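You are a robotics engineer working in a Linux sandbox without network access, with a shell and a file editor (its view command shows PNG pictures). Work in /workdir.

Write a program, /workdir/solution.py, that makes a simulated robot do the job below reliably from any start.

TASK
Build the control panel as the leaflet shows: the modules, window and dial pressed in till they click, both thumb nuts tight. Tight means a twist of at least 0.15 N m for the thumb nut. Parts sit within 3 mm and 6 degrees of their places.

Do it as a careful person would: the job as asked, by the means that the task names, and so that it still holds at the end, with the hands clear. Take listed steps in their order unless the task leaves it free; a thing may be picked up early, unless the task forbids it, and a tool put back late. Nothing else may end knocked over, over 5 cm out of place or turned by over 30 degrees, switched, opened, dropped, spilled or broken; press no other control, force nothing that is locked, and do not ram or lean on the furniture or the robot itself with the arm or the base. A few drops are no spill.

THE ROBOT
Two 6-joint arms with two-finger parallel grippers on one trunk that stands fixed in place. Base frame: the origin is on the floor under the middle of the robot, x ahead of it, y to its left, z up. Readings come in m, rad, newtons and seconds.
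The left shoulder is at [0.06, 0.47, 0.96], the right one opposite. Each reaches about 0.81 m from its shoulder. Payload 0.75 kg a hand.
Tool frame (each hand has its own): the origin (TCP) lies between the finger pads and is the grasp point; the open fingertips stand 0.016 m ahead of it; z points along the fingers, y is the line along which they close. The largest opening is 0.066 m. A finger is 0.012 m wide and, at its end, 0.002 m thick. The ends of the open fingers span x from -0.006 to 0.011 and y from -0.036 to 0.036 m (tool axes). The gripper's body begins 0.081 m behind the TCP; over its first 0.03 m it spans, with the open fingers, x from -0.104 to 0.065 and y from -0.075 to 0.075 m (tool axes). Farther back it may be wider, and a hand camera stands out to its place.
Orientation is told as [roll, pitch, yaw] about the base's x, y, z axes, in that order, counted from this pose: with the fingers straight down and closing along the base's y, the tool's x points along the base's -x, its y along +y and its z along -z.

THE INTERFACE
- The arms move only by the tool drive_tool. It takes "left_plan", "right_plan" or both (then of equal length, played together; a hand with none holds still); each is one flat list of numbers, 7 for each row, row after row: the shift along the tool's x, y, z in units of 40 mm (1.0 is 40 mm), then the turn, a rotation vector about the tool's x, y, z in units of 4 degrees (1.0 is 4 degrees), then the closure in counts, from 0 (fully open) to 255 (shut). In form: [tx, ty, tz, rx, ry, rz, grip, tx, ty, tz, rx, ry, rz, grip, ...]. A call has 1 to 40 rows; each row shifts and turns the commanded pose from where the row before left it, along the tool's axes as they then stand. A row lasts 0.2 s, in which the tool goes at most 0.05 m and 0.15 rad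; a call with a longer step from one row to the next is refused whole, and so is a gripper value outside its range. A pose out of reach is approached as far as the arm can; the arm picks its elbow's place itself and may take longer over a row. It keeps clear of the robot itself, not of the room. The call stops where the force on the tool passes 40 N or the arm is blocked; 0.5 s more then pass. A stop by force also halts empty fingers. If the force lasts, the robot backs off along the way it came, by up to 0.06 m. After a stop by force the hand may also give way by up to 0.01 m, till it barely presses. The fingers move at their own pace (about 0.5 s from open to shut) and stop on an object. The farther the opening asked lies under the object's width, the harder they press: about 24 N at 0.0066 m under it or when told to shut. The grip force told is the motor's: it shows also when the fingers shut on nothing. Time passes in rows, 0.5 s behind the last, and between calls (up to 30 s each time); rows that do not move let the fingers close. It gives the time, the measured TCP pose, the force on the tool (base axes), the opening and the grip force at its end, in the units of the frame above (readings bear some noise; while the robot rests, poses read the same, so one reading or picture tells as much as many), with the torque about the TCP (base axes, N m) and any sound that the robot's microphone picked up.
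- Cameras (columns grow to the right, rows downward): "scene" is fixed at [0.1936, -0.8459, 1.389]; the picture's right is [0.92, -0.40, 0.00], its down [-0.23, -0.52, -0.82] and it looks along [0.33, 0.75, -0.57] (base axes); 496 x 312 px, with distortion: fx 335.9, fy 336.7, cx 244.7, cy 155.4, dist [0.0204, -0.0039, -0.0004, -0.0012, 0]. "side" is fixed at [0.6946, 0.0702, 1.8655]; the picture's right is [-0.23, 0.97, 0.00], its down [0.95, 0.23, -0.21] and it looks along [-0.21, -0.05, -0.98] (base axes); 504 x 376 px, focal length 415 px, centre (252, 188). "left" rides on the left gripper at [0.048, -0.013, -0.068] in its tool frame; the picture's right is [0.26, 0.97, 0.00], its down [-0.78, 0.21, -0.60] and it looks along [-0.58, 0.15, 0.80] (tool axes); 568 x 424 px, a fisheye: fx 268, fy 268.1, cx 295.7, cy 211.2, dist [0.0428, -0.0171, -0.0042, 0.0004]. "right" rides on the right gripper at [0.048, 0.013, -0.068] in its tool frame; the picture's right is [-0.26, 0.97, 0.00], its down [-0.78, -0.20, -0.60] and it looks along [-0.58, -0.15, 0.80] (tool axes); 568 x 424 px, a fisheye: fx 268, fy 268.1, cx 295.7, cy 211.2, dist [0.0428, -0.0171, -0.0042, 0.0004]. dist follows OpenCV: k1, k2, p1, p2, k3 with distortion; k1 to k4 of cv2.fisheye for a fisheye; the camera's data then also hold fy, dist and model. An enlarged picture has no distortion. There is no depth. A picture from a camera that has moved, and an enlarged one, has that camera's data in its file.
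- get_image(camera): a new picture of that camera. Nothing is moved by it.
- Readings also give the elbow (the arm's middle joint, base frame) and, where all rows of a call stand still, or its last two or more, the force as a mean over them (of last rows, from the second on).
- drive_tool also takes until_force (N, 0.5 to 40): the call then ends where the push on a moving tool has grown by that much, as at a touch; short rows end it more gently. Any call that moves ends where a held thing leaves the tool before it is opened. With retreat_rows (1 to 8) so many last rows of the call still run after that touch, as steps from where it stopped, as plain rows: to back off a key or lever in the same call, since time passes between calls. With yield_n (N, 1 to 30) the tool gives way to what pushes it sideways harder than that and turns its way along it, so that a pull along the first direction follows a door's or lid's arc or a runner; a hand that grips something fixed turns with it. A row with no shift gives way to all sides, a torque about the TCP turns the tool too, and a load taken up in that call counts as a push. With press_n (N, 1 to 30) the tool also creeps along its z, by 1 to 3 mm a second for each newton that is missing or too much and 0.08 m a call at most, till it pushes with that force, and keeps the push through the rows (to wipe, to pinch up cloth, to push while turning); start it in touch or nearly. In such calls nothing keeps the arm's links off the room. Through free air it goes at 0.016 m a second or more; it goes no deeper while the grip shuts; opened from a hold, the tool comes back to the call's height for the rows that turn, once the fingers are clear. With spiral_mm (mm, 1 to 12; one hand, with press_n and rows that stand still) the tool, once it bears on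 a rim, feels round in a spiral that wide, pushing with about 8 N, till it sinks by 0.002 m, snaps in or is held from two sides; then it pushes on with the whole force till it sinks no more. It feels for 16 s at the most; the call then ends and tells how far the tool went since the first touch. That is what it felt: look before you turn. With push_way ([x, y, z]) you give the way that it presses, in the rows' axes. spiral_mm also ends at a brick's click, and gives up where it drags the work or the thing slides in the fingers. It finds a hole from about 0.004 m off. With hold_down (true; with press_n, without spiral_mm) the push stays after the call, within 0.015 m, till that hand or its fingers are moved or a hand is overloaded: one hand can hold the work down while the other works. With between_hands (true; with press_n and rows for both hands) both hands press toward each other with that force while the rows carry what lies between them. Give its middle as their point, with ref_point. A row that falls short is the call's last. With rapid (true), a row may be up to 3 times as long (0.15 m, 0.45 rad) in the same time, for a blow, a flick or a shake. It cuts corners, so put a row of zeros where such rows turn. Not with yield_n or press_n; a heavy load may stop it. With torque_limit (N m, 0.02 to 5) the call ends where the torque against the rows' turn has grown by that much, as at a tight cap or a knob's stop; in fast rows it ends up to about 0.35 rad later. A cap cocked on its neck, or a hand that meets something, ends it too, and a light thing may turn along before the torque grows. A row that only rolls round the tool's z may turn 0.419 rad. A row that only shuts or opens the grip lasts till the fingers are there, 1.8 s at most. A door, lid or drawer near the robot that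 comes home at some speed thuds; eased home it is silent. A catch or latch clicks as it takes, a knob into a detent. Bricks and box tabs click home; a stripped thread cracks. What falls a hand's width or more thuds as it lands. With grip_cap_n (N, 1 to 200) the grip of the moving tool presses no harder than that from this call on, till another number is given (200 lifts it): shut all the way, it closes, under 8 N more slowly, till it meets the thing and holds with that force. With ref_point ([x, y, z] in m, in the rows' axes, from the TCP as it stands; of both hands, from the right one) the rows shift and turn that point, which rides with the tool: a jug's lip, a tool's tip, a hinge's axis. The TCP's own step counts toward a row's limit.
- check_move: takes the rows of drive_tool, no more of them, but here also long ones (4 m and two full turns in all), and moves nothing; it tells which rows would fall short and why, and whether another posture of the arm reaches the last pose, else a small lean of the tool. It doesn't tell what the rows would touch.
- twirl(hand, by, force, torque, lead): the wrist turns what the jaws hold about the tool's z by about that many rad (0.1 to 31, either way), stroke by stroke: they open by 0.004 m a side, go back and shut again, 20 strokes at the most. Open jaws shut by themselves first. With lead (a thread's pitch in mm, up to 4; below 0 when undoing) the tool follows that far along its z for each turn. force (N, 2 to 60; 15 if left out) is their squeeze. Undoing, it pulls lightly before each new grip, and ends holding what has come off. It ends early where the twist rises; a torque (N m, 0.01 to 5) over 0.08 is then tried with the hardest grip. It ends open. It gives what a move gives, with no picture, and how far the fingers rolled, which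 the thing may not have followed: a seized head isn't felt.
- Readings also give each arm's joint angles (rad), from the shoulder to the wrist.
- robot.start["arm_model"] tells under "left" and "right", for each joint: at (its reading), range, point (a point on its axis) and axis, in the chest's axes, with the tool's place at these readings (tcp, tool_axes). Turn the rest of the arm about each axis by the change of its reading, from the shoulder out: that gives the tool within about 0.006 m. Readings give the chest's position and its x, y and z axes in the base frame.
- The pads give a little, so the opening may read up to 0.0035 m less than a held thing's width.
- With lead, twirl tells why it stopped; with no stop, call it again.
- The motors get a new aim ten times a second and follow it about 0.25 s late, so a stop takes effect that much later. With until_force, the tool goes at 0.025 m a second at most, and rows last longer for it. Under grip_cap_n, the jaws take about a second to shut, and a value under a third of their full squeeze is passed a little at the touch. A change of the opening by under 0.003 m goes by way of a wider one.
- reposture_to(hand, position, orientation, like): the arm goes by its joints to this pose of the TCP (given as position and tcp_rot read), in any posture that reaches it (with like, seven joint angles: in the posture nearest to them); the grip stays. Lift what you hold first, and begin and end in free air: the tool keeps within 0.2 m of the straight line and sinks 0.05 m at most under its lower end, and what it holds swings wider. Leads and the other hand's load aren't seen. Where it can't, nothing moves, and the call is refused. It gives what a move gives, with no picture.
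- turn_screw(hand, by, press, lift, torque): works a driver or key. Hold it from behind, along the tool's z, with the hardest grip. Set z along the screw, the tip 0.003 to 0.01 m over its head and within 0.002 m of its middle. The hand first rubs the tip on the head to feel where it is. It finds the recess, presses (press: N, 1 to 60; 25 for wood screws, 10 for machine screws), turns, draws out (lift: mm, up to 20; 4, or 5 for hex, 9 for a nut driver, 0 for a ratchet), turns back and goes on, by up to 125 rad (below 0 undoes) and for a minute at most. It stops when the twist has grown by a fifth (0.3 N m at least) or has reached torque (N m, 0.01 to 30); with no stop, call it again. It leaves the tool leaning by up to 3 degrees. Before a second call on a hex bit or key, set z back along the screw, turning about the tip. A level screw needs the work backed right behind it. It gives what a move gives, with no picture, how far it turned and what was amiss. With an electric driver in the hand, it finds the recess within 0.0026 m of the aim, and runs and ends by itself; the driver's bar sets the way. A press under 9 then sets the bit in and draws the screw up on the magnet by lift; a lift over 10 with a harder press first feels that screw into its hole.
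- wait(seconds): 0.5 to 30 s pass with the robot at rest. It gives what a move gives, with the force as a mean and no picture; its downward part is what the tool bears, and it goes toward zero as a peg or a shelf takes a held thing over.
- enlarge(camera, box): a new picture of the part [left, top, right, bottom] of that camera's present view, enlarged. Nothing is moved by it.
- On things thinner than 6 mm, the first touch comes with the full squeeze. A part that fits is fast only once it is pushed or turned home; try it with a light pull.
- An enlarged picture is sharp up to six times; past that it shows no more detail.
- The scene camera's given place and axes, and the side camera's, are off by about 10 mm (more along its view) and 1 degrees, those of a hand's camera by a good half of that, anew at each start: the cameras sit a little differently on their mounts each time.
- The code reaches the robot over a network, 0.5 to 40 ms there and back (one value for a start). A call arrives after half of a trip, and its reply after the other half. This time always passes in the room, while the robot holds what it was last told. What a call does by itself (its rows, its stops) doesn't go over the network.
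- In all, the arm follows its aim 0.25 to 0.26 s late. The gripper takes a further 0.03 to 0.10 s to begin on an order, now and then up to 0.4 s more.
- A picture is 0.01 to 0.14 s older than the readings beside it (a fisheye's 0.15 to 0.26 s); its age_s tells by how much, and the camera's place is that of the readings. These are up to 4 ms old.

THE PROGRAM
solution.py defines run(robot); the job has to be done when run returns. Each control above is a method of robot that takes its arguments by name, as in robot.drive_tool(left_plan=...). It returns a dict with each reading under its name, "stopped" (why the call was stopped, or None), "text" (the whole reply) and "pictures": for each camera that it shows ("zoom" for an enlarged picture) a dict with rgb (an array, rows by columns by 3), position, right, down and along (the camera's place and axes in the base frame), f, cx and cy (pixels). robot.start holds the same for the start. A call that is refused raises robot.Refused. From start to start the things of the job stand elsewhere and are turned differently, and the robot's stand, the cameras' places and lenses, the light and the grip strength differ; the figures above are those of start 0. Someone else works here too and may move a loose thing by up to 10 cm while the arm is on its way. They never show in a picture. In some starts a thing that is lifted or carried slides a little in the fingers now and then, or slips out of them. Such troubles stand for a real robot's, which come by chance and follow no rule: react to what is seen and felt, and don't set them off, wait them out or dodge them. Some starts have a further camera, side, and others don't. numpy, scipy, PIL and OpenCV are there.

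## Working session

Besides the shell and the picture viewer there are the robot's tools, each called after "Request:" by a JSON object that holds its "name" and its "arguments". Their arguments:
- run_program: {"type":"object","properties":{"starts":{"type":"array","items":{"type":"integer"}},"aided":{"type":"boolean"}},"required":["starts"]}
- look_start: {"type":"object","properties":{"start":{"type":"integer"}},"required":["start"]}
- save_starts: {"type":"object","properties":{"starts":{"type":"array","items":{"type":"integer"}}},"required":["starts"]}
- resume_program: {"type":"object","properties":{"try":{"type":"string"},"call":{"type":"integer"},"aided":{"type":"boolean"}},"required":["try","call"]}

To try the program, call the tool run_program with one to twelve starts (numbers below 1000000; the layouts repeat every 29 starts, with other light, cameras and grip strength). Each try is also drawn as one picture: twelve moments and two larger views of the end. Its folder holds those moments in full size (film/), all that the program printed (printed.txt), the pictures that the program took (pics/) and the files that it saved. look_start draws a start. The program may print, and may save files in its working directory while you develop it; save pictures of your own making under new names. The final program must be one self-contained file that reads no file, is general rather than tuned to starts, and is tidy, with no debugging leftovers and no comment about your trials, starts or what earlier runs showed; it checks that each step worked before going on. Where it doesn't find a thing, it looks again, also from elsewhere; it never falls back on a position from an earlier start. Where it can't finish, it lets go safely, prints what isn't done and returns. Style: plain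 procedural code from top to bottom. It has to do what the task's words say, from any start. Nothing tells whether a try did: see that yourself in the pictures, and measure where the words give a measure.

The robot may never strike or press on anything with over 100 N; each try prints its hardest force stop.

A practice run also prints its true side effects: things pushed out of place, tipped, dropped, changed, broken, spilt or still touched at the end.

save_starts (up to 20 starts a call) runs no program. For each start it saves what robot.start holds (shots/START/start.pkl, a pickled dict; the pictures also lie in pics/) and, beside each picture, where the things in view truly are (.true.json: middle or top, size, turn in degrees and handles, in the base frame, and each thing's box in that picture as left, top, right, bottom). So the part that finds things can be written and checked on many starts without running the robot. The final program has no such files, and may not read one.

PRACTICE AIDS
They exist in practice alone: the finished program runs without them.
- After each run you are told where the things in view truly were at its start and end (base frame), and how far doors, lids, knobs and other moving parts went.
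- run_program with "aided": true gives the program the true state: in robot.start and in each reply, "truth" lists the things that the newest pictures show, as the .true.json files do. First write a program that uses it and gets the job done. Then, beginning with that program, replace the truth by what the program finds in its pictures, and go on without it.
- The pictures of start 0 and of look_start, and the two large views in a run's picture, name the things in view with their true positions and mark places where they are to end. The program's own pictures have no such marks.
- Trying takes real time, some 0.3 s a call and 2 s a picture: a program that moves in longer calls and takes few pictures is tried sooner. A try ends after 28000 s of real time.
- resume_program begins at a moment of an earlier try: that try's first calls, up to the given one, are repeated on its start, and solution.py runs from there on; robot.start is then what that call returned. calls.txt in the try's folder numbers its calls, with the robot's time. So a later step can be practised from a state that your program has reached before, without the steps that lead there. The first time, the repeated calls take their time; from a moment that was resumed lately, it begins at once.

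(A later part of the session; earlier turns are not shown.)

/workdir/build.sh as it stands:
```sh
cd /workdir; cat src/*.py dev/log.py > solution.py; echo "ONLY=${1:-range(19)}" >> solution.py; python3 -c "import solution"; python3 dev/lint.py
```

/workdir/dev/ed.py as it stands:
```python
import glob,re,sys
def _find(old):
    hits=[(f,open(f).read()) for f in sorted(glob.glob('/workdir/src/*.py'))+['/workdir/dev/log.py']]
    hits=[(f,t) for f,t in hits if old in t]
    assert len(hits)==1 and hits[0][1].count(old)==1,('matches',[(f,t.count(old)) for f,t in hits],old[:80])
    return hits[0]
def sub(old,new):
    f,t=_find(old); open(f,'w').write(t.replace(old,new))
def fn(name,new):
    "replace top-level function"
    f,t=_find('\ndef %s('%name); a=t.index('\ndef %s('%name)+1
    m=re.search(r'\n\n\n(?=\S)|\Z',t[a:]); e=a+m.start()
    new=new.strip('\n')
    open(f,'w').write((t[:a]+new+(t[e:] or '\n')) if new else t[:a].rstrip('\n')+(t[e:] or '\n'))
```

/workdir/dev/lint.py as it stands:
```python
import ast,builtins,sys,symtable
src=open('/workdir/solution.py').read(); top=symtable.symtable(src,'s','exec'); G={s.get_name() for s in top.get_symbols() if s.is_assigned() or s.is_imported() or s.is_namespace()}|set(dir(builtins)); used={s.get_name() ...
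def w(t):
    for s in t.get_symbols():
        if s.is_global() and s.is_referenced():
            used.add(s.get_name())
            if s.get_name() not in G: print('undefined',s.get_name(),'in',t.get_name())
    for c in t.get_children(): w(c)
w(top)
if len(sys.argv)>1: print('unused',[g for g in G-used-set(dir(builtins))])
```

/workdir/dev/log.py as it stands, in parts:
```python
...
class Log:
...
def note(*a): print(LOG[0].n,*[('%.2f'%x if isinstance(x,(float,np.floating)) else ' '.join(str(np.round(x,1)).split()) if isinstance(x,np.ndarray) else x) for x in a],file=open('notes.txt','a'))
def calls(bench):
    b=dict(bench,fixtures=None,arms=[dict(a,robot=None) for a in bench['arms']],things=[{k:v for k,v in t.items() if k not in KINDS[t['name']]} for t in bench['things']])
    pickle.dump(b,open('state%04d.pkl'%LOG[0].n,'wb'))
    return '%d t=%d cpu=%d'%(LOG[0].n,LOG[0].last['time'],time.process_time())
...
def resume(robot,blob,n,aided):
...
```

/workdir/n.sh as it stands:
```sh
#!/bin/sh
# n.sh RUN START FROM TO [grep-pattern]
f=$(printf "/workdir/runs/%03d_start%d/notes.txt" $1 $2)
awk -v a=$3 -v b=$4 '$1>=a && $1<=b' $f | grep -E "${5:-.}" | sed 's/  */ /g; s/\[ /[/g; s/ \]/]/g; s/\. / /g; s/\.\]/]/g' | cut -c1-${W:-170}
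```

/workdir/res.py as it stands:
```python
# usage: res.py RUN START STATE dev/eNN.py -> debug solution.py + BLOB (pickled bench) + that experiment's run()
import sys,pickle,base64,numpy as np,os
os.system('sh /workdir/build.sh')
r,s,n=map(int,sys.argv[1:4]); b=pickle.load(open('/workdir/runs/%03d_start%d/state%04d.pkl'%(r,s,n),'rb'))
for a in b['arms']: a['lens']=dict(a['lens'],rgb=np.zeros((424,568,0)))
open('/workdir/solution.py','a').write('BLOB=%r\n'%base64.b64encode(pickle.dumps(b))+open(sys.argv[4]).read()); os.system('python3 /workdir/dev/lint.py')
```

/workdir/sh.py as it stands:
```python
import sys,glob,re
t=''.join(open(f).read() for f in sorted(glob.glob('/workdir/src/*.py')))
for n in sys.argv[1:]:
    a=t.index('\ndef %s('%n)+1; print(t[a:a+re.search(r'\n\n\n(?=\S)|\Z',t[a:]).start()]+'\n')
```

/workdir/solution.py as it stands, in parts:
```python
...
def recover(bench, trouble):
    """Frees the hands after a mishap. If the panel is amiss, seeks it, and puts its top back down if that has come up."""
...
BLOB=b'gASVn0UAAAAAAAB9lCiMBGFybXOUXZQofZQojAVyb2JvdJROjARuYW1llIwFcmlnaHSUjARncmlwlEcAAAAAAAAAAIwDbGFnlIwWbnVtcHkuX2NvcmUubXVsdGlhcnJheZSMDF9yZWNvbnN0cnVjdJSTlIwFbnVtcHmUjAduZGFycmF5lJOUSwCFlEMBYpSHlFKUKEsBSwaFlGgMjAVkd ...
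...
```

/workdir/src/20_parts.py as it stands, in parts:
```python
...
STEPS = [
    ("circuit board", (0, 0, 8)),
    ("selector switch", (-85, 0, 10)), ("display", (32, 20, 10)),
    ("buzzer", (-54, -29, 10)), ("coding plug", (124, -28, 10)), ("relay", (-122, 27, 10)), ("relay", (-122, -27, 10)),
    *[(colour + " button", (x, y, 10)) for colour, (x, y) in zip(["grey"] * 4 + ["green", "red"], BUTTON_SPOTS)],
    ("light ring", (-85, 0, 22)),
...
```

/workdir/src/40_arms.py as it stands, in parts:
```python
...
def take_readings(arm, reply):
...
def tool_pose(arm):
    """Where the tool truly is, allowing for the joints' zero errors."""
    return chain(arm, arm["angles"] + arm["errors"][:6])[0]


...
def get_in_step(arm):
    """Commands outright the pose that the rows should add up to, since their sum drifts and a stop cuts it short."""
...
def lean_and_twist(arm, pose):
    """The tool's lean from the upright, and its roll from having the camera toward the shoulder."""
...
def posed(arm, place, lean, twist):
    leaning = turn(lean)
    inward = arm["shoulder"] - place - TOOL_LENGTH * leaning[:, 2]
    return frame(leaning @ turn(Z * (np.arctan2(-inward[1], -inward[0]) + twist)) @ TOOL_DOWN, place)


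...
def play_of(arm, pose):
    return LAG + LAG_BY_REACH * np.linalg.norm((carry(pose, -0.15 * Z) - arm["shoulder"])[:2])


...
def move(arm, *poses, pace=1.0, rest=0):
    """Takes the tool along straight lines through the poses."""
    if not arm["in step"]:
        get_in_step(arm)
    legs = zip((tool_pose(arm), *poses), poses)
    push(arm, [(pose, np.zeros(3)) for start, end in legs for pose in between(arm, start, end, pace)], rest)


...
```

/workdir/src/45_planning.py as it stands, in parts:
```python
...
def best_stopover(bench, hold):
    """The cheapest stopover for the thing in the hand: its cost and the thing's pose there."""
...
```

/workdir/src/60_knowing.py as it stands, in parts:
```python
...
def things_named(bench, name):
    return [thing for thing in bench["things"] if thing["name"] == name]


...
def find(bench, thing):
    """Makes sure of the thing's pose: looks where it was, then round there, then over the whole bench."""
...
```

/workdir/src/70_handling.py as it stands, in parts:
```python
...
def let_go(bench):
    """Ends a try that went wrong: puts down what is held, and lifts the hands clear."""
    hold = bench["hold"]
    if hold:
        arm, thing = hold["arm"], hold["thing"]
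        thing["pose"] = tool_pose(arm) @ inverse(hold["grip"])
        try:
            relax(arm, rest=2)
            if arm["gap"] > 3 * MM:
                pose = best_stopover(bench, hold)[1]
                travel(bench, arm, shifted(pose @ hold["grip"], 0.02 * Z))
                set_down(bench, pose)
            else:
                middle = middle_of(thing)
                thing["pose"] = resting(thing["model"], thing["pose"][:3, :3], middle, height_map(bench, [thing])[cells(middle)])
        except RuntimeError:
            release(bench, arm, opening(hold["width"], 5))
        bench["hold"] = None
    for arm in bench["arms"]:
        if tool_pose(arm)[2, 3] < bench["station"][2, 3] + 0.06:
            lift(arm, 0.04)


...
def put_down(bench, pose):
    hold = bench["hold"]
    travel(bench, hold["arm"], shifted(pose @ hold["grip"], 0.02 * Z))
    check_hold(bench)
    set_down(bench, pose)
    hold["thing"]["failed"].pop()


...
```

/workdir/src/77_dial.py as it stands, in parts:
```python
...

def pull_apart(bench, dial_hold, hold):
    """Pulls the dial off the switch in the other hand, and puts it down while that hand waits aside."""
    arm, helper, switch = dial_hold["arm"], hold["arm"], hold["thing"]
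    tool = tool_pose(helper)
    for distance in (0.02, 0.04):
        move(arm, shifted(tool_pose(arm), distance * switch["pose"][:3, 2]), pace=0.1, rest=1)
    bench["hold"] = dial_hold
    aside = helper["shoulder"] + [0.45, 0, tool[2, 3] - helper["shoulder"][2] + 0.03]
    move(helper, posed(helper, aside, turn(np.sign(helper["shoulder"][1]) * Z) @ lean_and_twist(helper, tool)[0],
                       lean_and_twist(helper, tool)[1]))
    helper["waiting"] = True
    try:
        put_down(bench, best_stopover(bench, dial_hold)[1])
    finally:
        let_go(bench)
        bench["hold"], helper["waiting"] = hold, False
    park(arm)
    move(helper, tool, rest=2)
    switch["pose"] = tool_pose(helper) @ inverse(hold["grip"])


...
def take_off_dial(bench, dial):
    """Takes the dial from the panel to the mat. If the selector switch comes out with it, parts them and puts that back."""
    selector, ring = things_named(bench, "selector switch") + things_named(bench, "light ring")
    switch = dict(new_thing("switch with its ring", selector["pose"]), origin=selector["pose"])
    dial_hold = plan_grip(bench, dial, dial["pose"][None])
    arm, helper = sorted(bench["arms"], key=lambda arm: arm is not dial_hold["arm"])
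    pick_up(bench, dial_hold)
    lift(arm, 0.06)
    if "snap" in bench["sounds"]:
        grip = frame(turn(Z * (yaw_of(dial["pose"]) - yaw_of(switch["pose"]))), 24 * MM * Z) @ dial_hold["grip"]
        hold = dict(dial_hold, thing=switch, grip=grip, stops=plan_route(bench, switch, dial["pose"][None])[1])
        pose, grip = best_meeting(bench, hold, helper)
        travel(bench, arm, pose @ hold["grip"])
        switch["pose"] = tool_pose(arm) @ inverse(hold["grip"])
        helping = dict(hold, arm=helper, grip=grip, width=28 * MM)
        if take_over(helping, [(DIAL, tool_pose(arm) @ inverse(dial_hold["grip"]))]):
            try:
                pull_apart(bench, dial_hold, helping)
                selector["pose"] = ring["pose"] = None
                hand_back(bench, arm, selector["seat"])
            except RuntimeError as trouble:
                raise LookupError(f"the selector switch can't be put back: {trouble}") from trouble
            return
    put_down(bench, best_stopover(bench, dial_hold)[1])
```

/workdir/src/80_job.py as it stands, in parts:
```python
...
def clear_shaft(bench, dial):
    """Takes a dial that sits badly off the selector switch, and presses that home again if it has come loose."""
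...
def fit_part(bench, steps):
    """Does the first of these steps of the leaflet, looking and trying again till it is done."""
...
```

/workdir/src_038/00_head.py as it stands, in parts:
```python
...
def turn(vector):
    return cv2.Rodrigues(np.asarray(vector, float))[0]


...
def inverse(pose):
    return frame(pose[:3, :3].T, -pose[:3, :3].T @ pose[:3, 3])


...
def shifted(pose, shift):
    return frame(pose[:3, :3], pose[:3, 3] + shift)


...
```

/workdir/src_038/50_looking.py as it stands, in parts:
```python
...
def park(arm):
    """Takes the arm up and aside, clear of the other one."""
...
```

```bash
cd /workdir/dev && python3 - <<'E'
from ed import *
fn('pull_apart','''def pull_apart(bench, hold):
    """Pulls the held dial off the switch in the other hand, and puts it down while that hand waits aside."""
    arm, helper, switch = bench["hold"]["arm"], hold["arm"], hold["thing"]
    tool = tool_pose(helper)
    lean, twist = lean_and_twist(helper, tool)
    aside = np.r_[helper["shoulder"][:2] + [0.45, 0], tool[2, 3] + 0.03]
    helper["waiting"] = True
    try:
        for distance in (0.02, 0.04):
            move(arm, shifted(tool_pose(arm), distance * switch["pose"][:3, 2]), pace=0.1, rest=1)
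        move(helper, posed(helper, aside, turn(np.sign(aside[1]) * Z) @ lean, twist))
        put_down(bench, best_stopover(bench, bench["hold"])[1])
    except RuntimeError as trouble:
        note("TROUBLE", trouble)
        let_go(bench)
    finally:
        bench["hold"], helper["waiting"] = hold, False
    park(arm)
    move(helper, tool, rest=2)
    switch["pose"] = tool_pose(helper) @ inverse(hold["grip"])
''')
sub('pull_apart(bench, dial_hold, helping)','pull_apart(bench, helping)')
sub('''    except RuntimeError as trouble:
        note("TROUBLE", trouble)
        let_go(bench)
    finally:''','''    except RuntimeError:
        note("TROUBLE", __import__("traceback").format_exc()[-200:])
        let_go(bench)
    finally:''')
E
cd /workdir && cat > dev/e24.py <<'E'
def run(robot):
    robot=Log(robot); bench=resume(robot,BLOB,1255,False); bench['sounds'][:]=[]
    for arm in bench['arms']:
        arm['waiting']=False; arm['sounds']=bench['sounds']; take_readings(arm,robot.start); arm['lag']=play_of(arm,tool_pose(arm)).mean(0); get_in_step(arm)
    dial=things_named(bench,'dial')[0]; find(bench,dial); bench['sounds'][:]=['due','snap','pop']
    try:
        clear_shaft(bench,dial); fit_part(bench,STEPS[17:]); fit_part(bench,STEPS[18:])
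    except Exception:
        note(__import__('traceback').format_exc())
    calls(bench); print('done')
    for arm in bench['arms']: park(arm)
E
python3 res.py 39 185 1200 dev/e24.py
```

```text
(no output)
```

Request:
{"name": "resume_program", "arguments": {"try": "039_start185", "call": 1255}}

```text
start 185: the program ran to its end; ended at 2200 s after 149 calls; force stops 0; side effects: none; picture: runs/044_start185/film.png
truly, at the start (base frame, m): panel housing middle [0.536, -0.01, 0.771], turned -93.0 degrees; circuit board middle [0.401, 0.002, 0.767], turned -93.0 degrees; grey push button middle [0.639, 0.19, 0.764], turned -85.0 degrees; grey push button middle [0.631, 0.305, 0.764], turned 93.0 degrees; grey push button middle [0.473, 0.425, 0.764], turned -47.0 degrees; grey push button middle [0.63, 0.069, 0.764], turned 100.0 degrees; green push button middle [0.546, 0.165, 0.764], turned -30.0 degrees; red push button middle [0.34, 0.282, 0.764], turned 142.0 degrees; light ring middle [0.656, 0.356, 0.754], turned -49.0 degrees; fascia middle [0.489, -0.256, 0.764], turned -3.0 degrees; display module middle [0.554, 0.449, 0.756], turned -48.0 degrees; selector switch middle [0.417, 0.306, 0.767], turned 2.0 degrees; relay middle [0.585, 0.371, 0.757], turned -14.0 degrees; relay middle [0.33, 0.114, 0.757], turned 67.0 degrees; coding plug middle [0.514, 0.326, 0.757], turned 126.0 degrees; buzzer middle [0.385, 0.429, 0.756], turned 136.0 degrees
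truly, at the end (base frame, m): panel housing middle [0.509, -0.019, 0.771], turned -88.0 degrees; circuit board middle [0.509, -0.019, 0.766], turned -88.0 degrees; grey push button middle [0.486, -0.079, 0.774], turned -108.0 degrees; grey push button middle [0.484, -0.024, 0.774], turned 12.0 degrees; grey push button middle [0.485, -0.051, 0.774], turned -147.0 degrees; grey push button middle [0.483, 0.005, 0.774], turned 32.0 degrees; green push button middle [0.488, -0.113, 0.774], turned -90.0 degrees; red push button middle [0.535, -0.118, 0.774], turned 83.0 degrees; fascia middle [0.509, -0.018, 0.775], turned -88.0 degrees; display module middle [0.53, -0.05, 0.768], turned -88.0 degrees; display window middle [0.531, -0.049, 0.784], turned -87.0 degrees; thumb nut middle [0.515, -0.157, 0.789], turned 12.0 degrees; thumb nut middle [0.503, 0.119, 0.789], turned 41.0 degrees; programme dial middle [0.505, 0.066, 0.793], turned -88.0 degrees
done
```

```bash
cd /workdir && W=130 ./n.sh 44 185 1270 1500 | grep -v "mark\|down 0\|press"
```

```text
1270 approach [0.2 0.1 0.3] 0.15 [-6 -11 -8 5 4 4]
1271 gap 44.50 46.00
1273 hold 0.45 [-0.6 0 -1.2 -1.6 -2.6 -2.9]
1273 hold 0.70 [0.7 0.2 -2.4 -0.7 7.1 0.6]
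1274 meeting 11.05 [270 20 -40] 0.00
1278 held 0.93 [-0.6 -0.7 0.9 0.2 0.2 -0]
1279 take [-0.1 0.1 0.2 0 0.4 0.2]
1280 gap 26.70 28.00
1282 TEXT heard: pop
1286 hold 0.90 [-0.2 0 0.1 -0.1 -2.3 0.3]
1288 set down [1.8 -0.1 1.9 -0.1 -0.4 0.1]
1293 hand back 3.29
1295 held 0.77 [-1.4 1.7 -0.7 -1.5 0.5 0.5]
1296 take [-2.7 1 -2.3 0 0.6 -0.2]
1297 take [0.5 -1.4 1.2 -0.1 0.1 0]
1298 take [0.2 -0.6 2.2 -0.1 -0.2 0.3]
1299 take [1.4 -0.7 0.3 -0.2 0.1 -0]
1300 gap 4.90 6.00
1307 hold 0.72 [-1.6 0.2 -1 0.7 -0 -0.4]
1307 hold 0.72 [-1.6 0.2 -1 0.7 -0 -0.4]
1308 panel 0.88 [-0.1 -0.5 1.1 -0 -0.3 0]
1309 approach [0.2 -1.3 2.8] -0.23 [6 -16 -2 -3 -5 2]
1311 approach [-0.1 -0.4 0.2] -0.15 [5 -10 -9 -1 3 1]
1327 TEXT heard: snap
1327 down 1 [-0.1 -0.2 -23.2]
1327 try switch with its ring 0 0 lean 10 -23.25 ['snap', 'pop', 'pop', 'snap']
1330 STEP 17 dial 0 call 1330 t=2096 cpu=9
1333 examine dial left 0.78 [0.1 -0.1 -0.1] tilt 1.02 foot 1.81
1333 plan left 0.45 lean 10.81 width 46.00 stretch 545.91
1336 hover 0.85 [-0.2 0.1 0 0.6 0.1 0.4]
1337 approach [0.1 -0.8 -0] 0.07 [6 -10 -5 -2 -1 6]
1338 gap 44.50 46.00
1340 hold 0.89 [-0.2 0 -0.1 0.1 0.8 0.7]
1340 seat cost 0.29 detour 3.19
1343 hold 0.83 [-0.1 -0 0.1 -0 -0.1 -0.5]
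1344 panel 0.94 [0.2 0.2 1 0.1 -0.1 -0.1]
1345 approach [-0.2 0.3 -0.6] 0.22 [-4 -9 -7 -1 3 2]
1349 STEP 17 dial 1 call 1349 t=2120 cpu=11
1352 examine dial left 0.64 [-1.3 -0.3 -0.1] tilt 7.05 foot 32.26
1355 examine dial left 0.68 [-1.4 -1.1 0.9] tilt 0.21 foot 35.97
1356 panel 0.92 [-0 -0 0.3 0.1 -0.2 0.1]
1356 seated? [-1.2 -1.1 1.7] [0.1 0.1 0.4]
1356 tap dial 0.16
1359 hover 0.64 [0.7 0.5 -0.6 0.4 -0.5 0.8]
1360 approach [-0.5 -0.1 -1.7] -0.07 [6 -11 1 -3 -6 4]
1361 approach [0.2 -0.4 1.3] -0.20 [5 -12 -1 0 -4 -1]
1366 TEXT heard: snap
1368 DONE dial ['due', 'snap']
1368 STEP 18 window 0 call 1368 t=2147 cpu=17
1372 examine window right 0.85 [0.1 -0.4 -0.2] tilt 1.67 foot 0.36
1372 plan right 2.93 lean 20.39 width 32.00 stretch 501.51
1375 hover 0.91 [0.2 -0 0.8 0.1 0.4 -0]
1376 approach [-1 -0.8 -1] -0.02 [-4 -6 -5 -5 5 4]
1377 approach [2.1 1.3 2.3] 0.29 [-5 -10 -6 -1 -0 -2]
1379 approach [-1.2 0 -2.2] -0.11 [3 -7 -16 -2 -3 7]
1380 approach [-2.4 -0.7 -0.7] 0.11 [3 -6 -14 1 5 1]
1381 approach [0.8 0.7 0.7] 0.38 [3 -9 -12 3 -0 -6]
1382 gap 31.10 32.00
1384 hold 0.83 [0.2 -0.2 -1.1 0.2 -1.4 -1.2]
1384 seat cost 2.55 detour 6.13
1387 hold 0.82 [-0.2 -0 0.1 -0.6 0.8 -0.1]
1388 panel 0.95 [0.3 -0 1.5 0 0 -0.1]
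1389 approach [0.9 0.5 -0.2] -0.11 [3 -8 -8 7 -3 -5]
1390 approach [0.4 -0 1.9] 0.00 [3 -13 -5 5 -5 -5]
1392 approach [-0.3 -0.1 -1.1] -0.10 [-6 -13 3 6 -7 -6]
1399 down 1 [0.3 0.5 -2.3]
1400 TEXT heard: snap
1400 down 2 [0.7 0.3 -2.3]
1400 try window 0 0 lean 20 -2.31 ['due', 'snap']
1403 STEP 18 window 1 call 1403 t=2195 cpu=19
1403 DONE window ['due', 'snap']
```

```bash
cd /workdir && W=150 ./n.sh 39 185 1225 1262 | grep -v "mark"; python3 sh.py examine find | head -80
```

```text
1227 hover 0.63 [-0.6 -0.5 0 -1.4 7 -1.3]
1228 approach [1.2 -0.9 -0] 0.07 [-5 -16 -28 3 8 -2]
1229 approach [-0.3 -0.3 -3.1] 0.07 [-5 -15 -21 3 -0 -1]
1230 approach [-2.6 1.7 -4.2] -0.06 [-5 -14 -9 4 2 -2]
1231 approach [-0.1 0.5 -1.6] 0.12 [-5 -16 -1 4 -3 -1]
1233 press [1.5 -1.5 6.8] [-4 -44 3 1 -7 -5]
1234 press [1.7 -1.5 7] [-4 -48 15 1 -15 -6]
1235 press [2.1 -1.8 7.1] [-4 -54 28 1 -22 -7]
1236 press [1.1 -0.7 3.7] [-4 -48 9 1 -11 -6]
1237 press [1.2 -0.6 3.7] [-4 -49 13 1 -13 -6]
1238 press [1.4 -0.7 3.3] [-3 -54 25 1 -20 -7]
1239 press [1.2 -0.4 2] [-3 -54 23 1 -18 -7]
1240 press [0.7 -0 0.7] [-3 -52 16 1 -14 -6]
1241 press [0.3 0.5 0.8] [-3 -48 12 1 -14 -6]
1242 press [0.2 0.7 0.5] [-3 -49 16 1 -16 -6]
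1243 press [0.1 0.9 0.5] [-3 -43 6 2 -9 -6]
1244 press [0.2 0.9 0.4] [-3 -43 9 3 -9 -6]
1245 press [0.3 0.9 0.5] [-3 -44 13 1 -11 -6]
1246 press [0.5 0.8 0.5] [-3 -45 18 2 -13 -7]
1247 press [0.3 1.1 0.4] [-2 -39 8 0 -6 -7]
1248 press [0.3 1.2 0.4] [-2 -38 9 1 -6 -6]
1249 press [-0.1 1.9 0.3] [-2 -31 1 0 0 -5]
1250 press [-0.2 2 0.2] [-3 -32 10 2 -4 -5]
1251 press [-0.6 2.2 0.2] [-2 -27 6 -1 1 -4]
1252 press [-1.1 2.4 0.1] [-2 -25 7 -2 1 -4]
1253 press [-1.4 2.6 0.1] [-2 -22 8 -2 3 -4]
1255 GIVE UP Traceback (most recent call last):
def examine(bench, thing):
    """Looks closely at where the thing should be, if need be from several sides. Tells whether it is there."""
    arm, pose, model, earlier = nearest_arm(bench, middle_of(thing)), thing["pose"], thing["model"], []
    for count, *angles in ((10, 0, 0, 0), (130, 70, 12, 9), (130, -70, 12, -9), (130, 0, 22, 0)):
        view = look_at(bench, arm, carry(pose, model["middle"]), 0.14 + 0.7 * model["radius"], model["radius"] + 0.022, *angles)
        others = neighbours(bench, thing, pose)
        score, found = recognise(view, thing, close_guesses(thing, pose, False), 12, others)
        if score < 0.75:
            other = recognise(view, thing, close_guesses(thing, pose, True), 15, others, count=count // (1 + 5 * is_large(thing)))
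            score, found = other if other[0] > score + 0.06 else (score, found)
        found, top_known = with_dot(view, found) if model is BUZZER else (found, True)
        found = tidied(thing, found if is_large(thing) else grounded(bench, view, thing, found))
        middle, axis = carry(found, model["middle"]), found[:3, 2]
        note(" examine", thing["name"], arm["name"], score, (middle - middle_of(thing)) / MM,
             "tilt", np.arccos(found[2, 2]) / DEG, "foot", (carry(found, model["skin"])[:, 2].min() - bench["station"][2, 3]) / MM)
        show(view, model, found, others, score)
        agreed = any(np.linalg.norm(middle - place) < 5 * MM and axis @ way > 0.98 for place, way in earlier)
        if score > 0.72 and axis[2] > 0.98 or score > (0.72 if is_large(thing) else 0.55) and agreed and top_known:
            thing["pose"] = found
            return True
        if score > 0.55:
            earlier += [(middle, axis), (middle, -axis)][:1 + (thing["reversible"] or not top_known)]
            pose = found
    return False

def find(bench, thing):
    """Makes sure of the thing's pose: looks where it was, then round there, then over the whole bench."""
    last = None if thing["pose"] is None else middle_of(thing)
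    if last is not None and examine(bench, thing):
        return
    for attempt in range(last is None, 4):
        if attempt:
            views = survey(bench, (-0.045, 0.045, 0)[attempt - 1], (-30, 30, 90)[attempt - 1], (-0.15, 0.02, 0.19))
        else:
            last[2] = bench["station"][2, 3]
            views = [look_at(bench, nearest_arm(bench, last), last, 0.27, 0.16, twist) for twist in (-45, 45)]
        bench["mistakes"] = []
        rivals = [other for other in bench["things"] if other["seat"] is None and not is_large(other)]
        for k in range(2):
            known = [(other, other["pose"]) for other in rivals if other is not thing]
            search(bench, views, rivals if attempt > 1 and not k and not is_large(thing) else [thing])
            for other, pose in known:
                if other["pose"] is None and pose is not None and not is_taken(bench, other, pose):
                    other["pose"] = pose
            if thing["pose"] is None:
                break
            if examine(bench, thing):
                return
            bench["mistakes"].append((thing["name"], middle_of(thing)))
    thing["pose"] = None
    raise LookupError(f"the {thing['name']} isn't found")
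```

```bash
cd /workdir && grep -n "heard" runs/039_start185/notes.txt | tail -4; W=150 ./n.sh 39 185 1185 1227 | grep -v "mark"
```

```text
181:297    TEXT heard: snap
201:321    TEXT heard: snap
222:345    TEXT heard: snap
819:1222    TEXT heard: snap, pop
1187 hover 0.82 [-0.3 -0.1 -0.3 0.3 -0.5 0.4]
1188 approach [-0.3 0.3 -0.7] -0.09 [6 -8 -7 -6 4 4]
1189 gap 44.30 46.00
1191 hold 0.90 [0.3 0.1 -0.7 -0.1 0.7 0.1]
1191 seat cost 0.32 detour 3.20
1194 hold 0.83 [0 -0.1 -0.1 0.1 -0.1 0.2]
1195 panel 0.98 [-2.4 0.4 1.3 -0 -0.2 0.9]
1196 approach [0.2 0.5 -0.7] 0.16 [-6 -9 -5 1 1 -2]
1200 STEP 17 dial 2 call 1200 t=1902 cpu=157
1203 examine dial left 0.62 [-0.2 -1.1 0.4] tilt 6.46 foot 33.12
1206 examine dial left 0.68 [-0.1 -1.8 0.9] tilt 0.17 foot 36.01
1207 panel 0.93 [0.1 -0.5 0.2 0.1 -0.2 0.2]
1207 seated? [0.1 -1.2 1.7] [0.1 0.1 3.4]
1207 tap dial 0.16
1210 hover 0.60 [1.6 1.1 -0.9 1.5 -7 1.6]
1211 approach [0.7 -1.2 1.3] -0.12 [6 -11 -7 -4 -3 4]
1213 approach [-0.9 0.3 -0.8] -0.11 [6 -11 -9 -3 -2 -4]
1215 press [2.5 -2.2 7.4] [4 -17 7 -3 -11 5]
1216 press [2.7 -2.5 7.2] [4 -17 9 -3 -10 7]
1217 press [2.6 -2.4 6.8] [4 -17 10 -3 -12 7]
1218 press [1.2 -1.1 3] [4 -18 3 -3 -9 5]
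1219 press [0.5 -1.1 1.8] [4 -17 0 -5 -6 5]
1220 press [0.4 -1.1 1.5] [4 -17 2 -6 -8 8]
1221 press [0.5 -1.3 1.3] [4 -17 4 -5 -7 7]
1222 TEXT heard: snap, pop
1222 press [0.7 -1.2 -0] [4 -18 3 -5 -4 7]
1224 tap dial 0.22
1227 hover 0.63 [-0.6 -0.5 0 -1.4 7 -1.3]
```

```bash
cd /workdir && cat build.sh; cat > dev/e25.py <<'E'
_fit=fit_part
def fit_part(bench,steps):
    _fit(bench,steps)
    if steps[0][0]=='dial':
        note('X forced recovery')
        dial=things_named(bench,'dial')[0]; dial['seat']=None
        for k in range(3):
            try:
                find(bench,dial); clear_shaft(bench,dial); break
            except RuntimeError as trouble: recover(bench,trouble)
        note('X recovered',bench['sounds'])
        _fit(bench,steps)
E
sh build.sh; cat dev/e25.py >> solution.py; python3 dev/lint.py; cp -r src src_045
```

```text
cd /workdir; cat src/*.py dev/log.py > solution.py; echo "ONLY=${1:-range(19)}" >> solution.py; python3 -c "import solution"; python3 dev/lint.py
```

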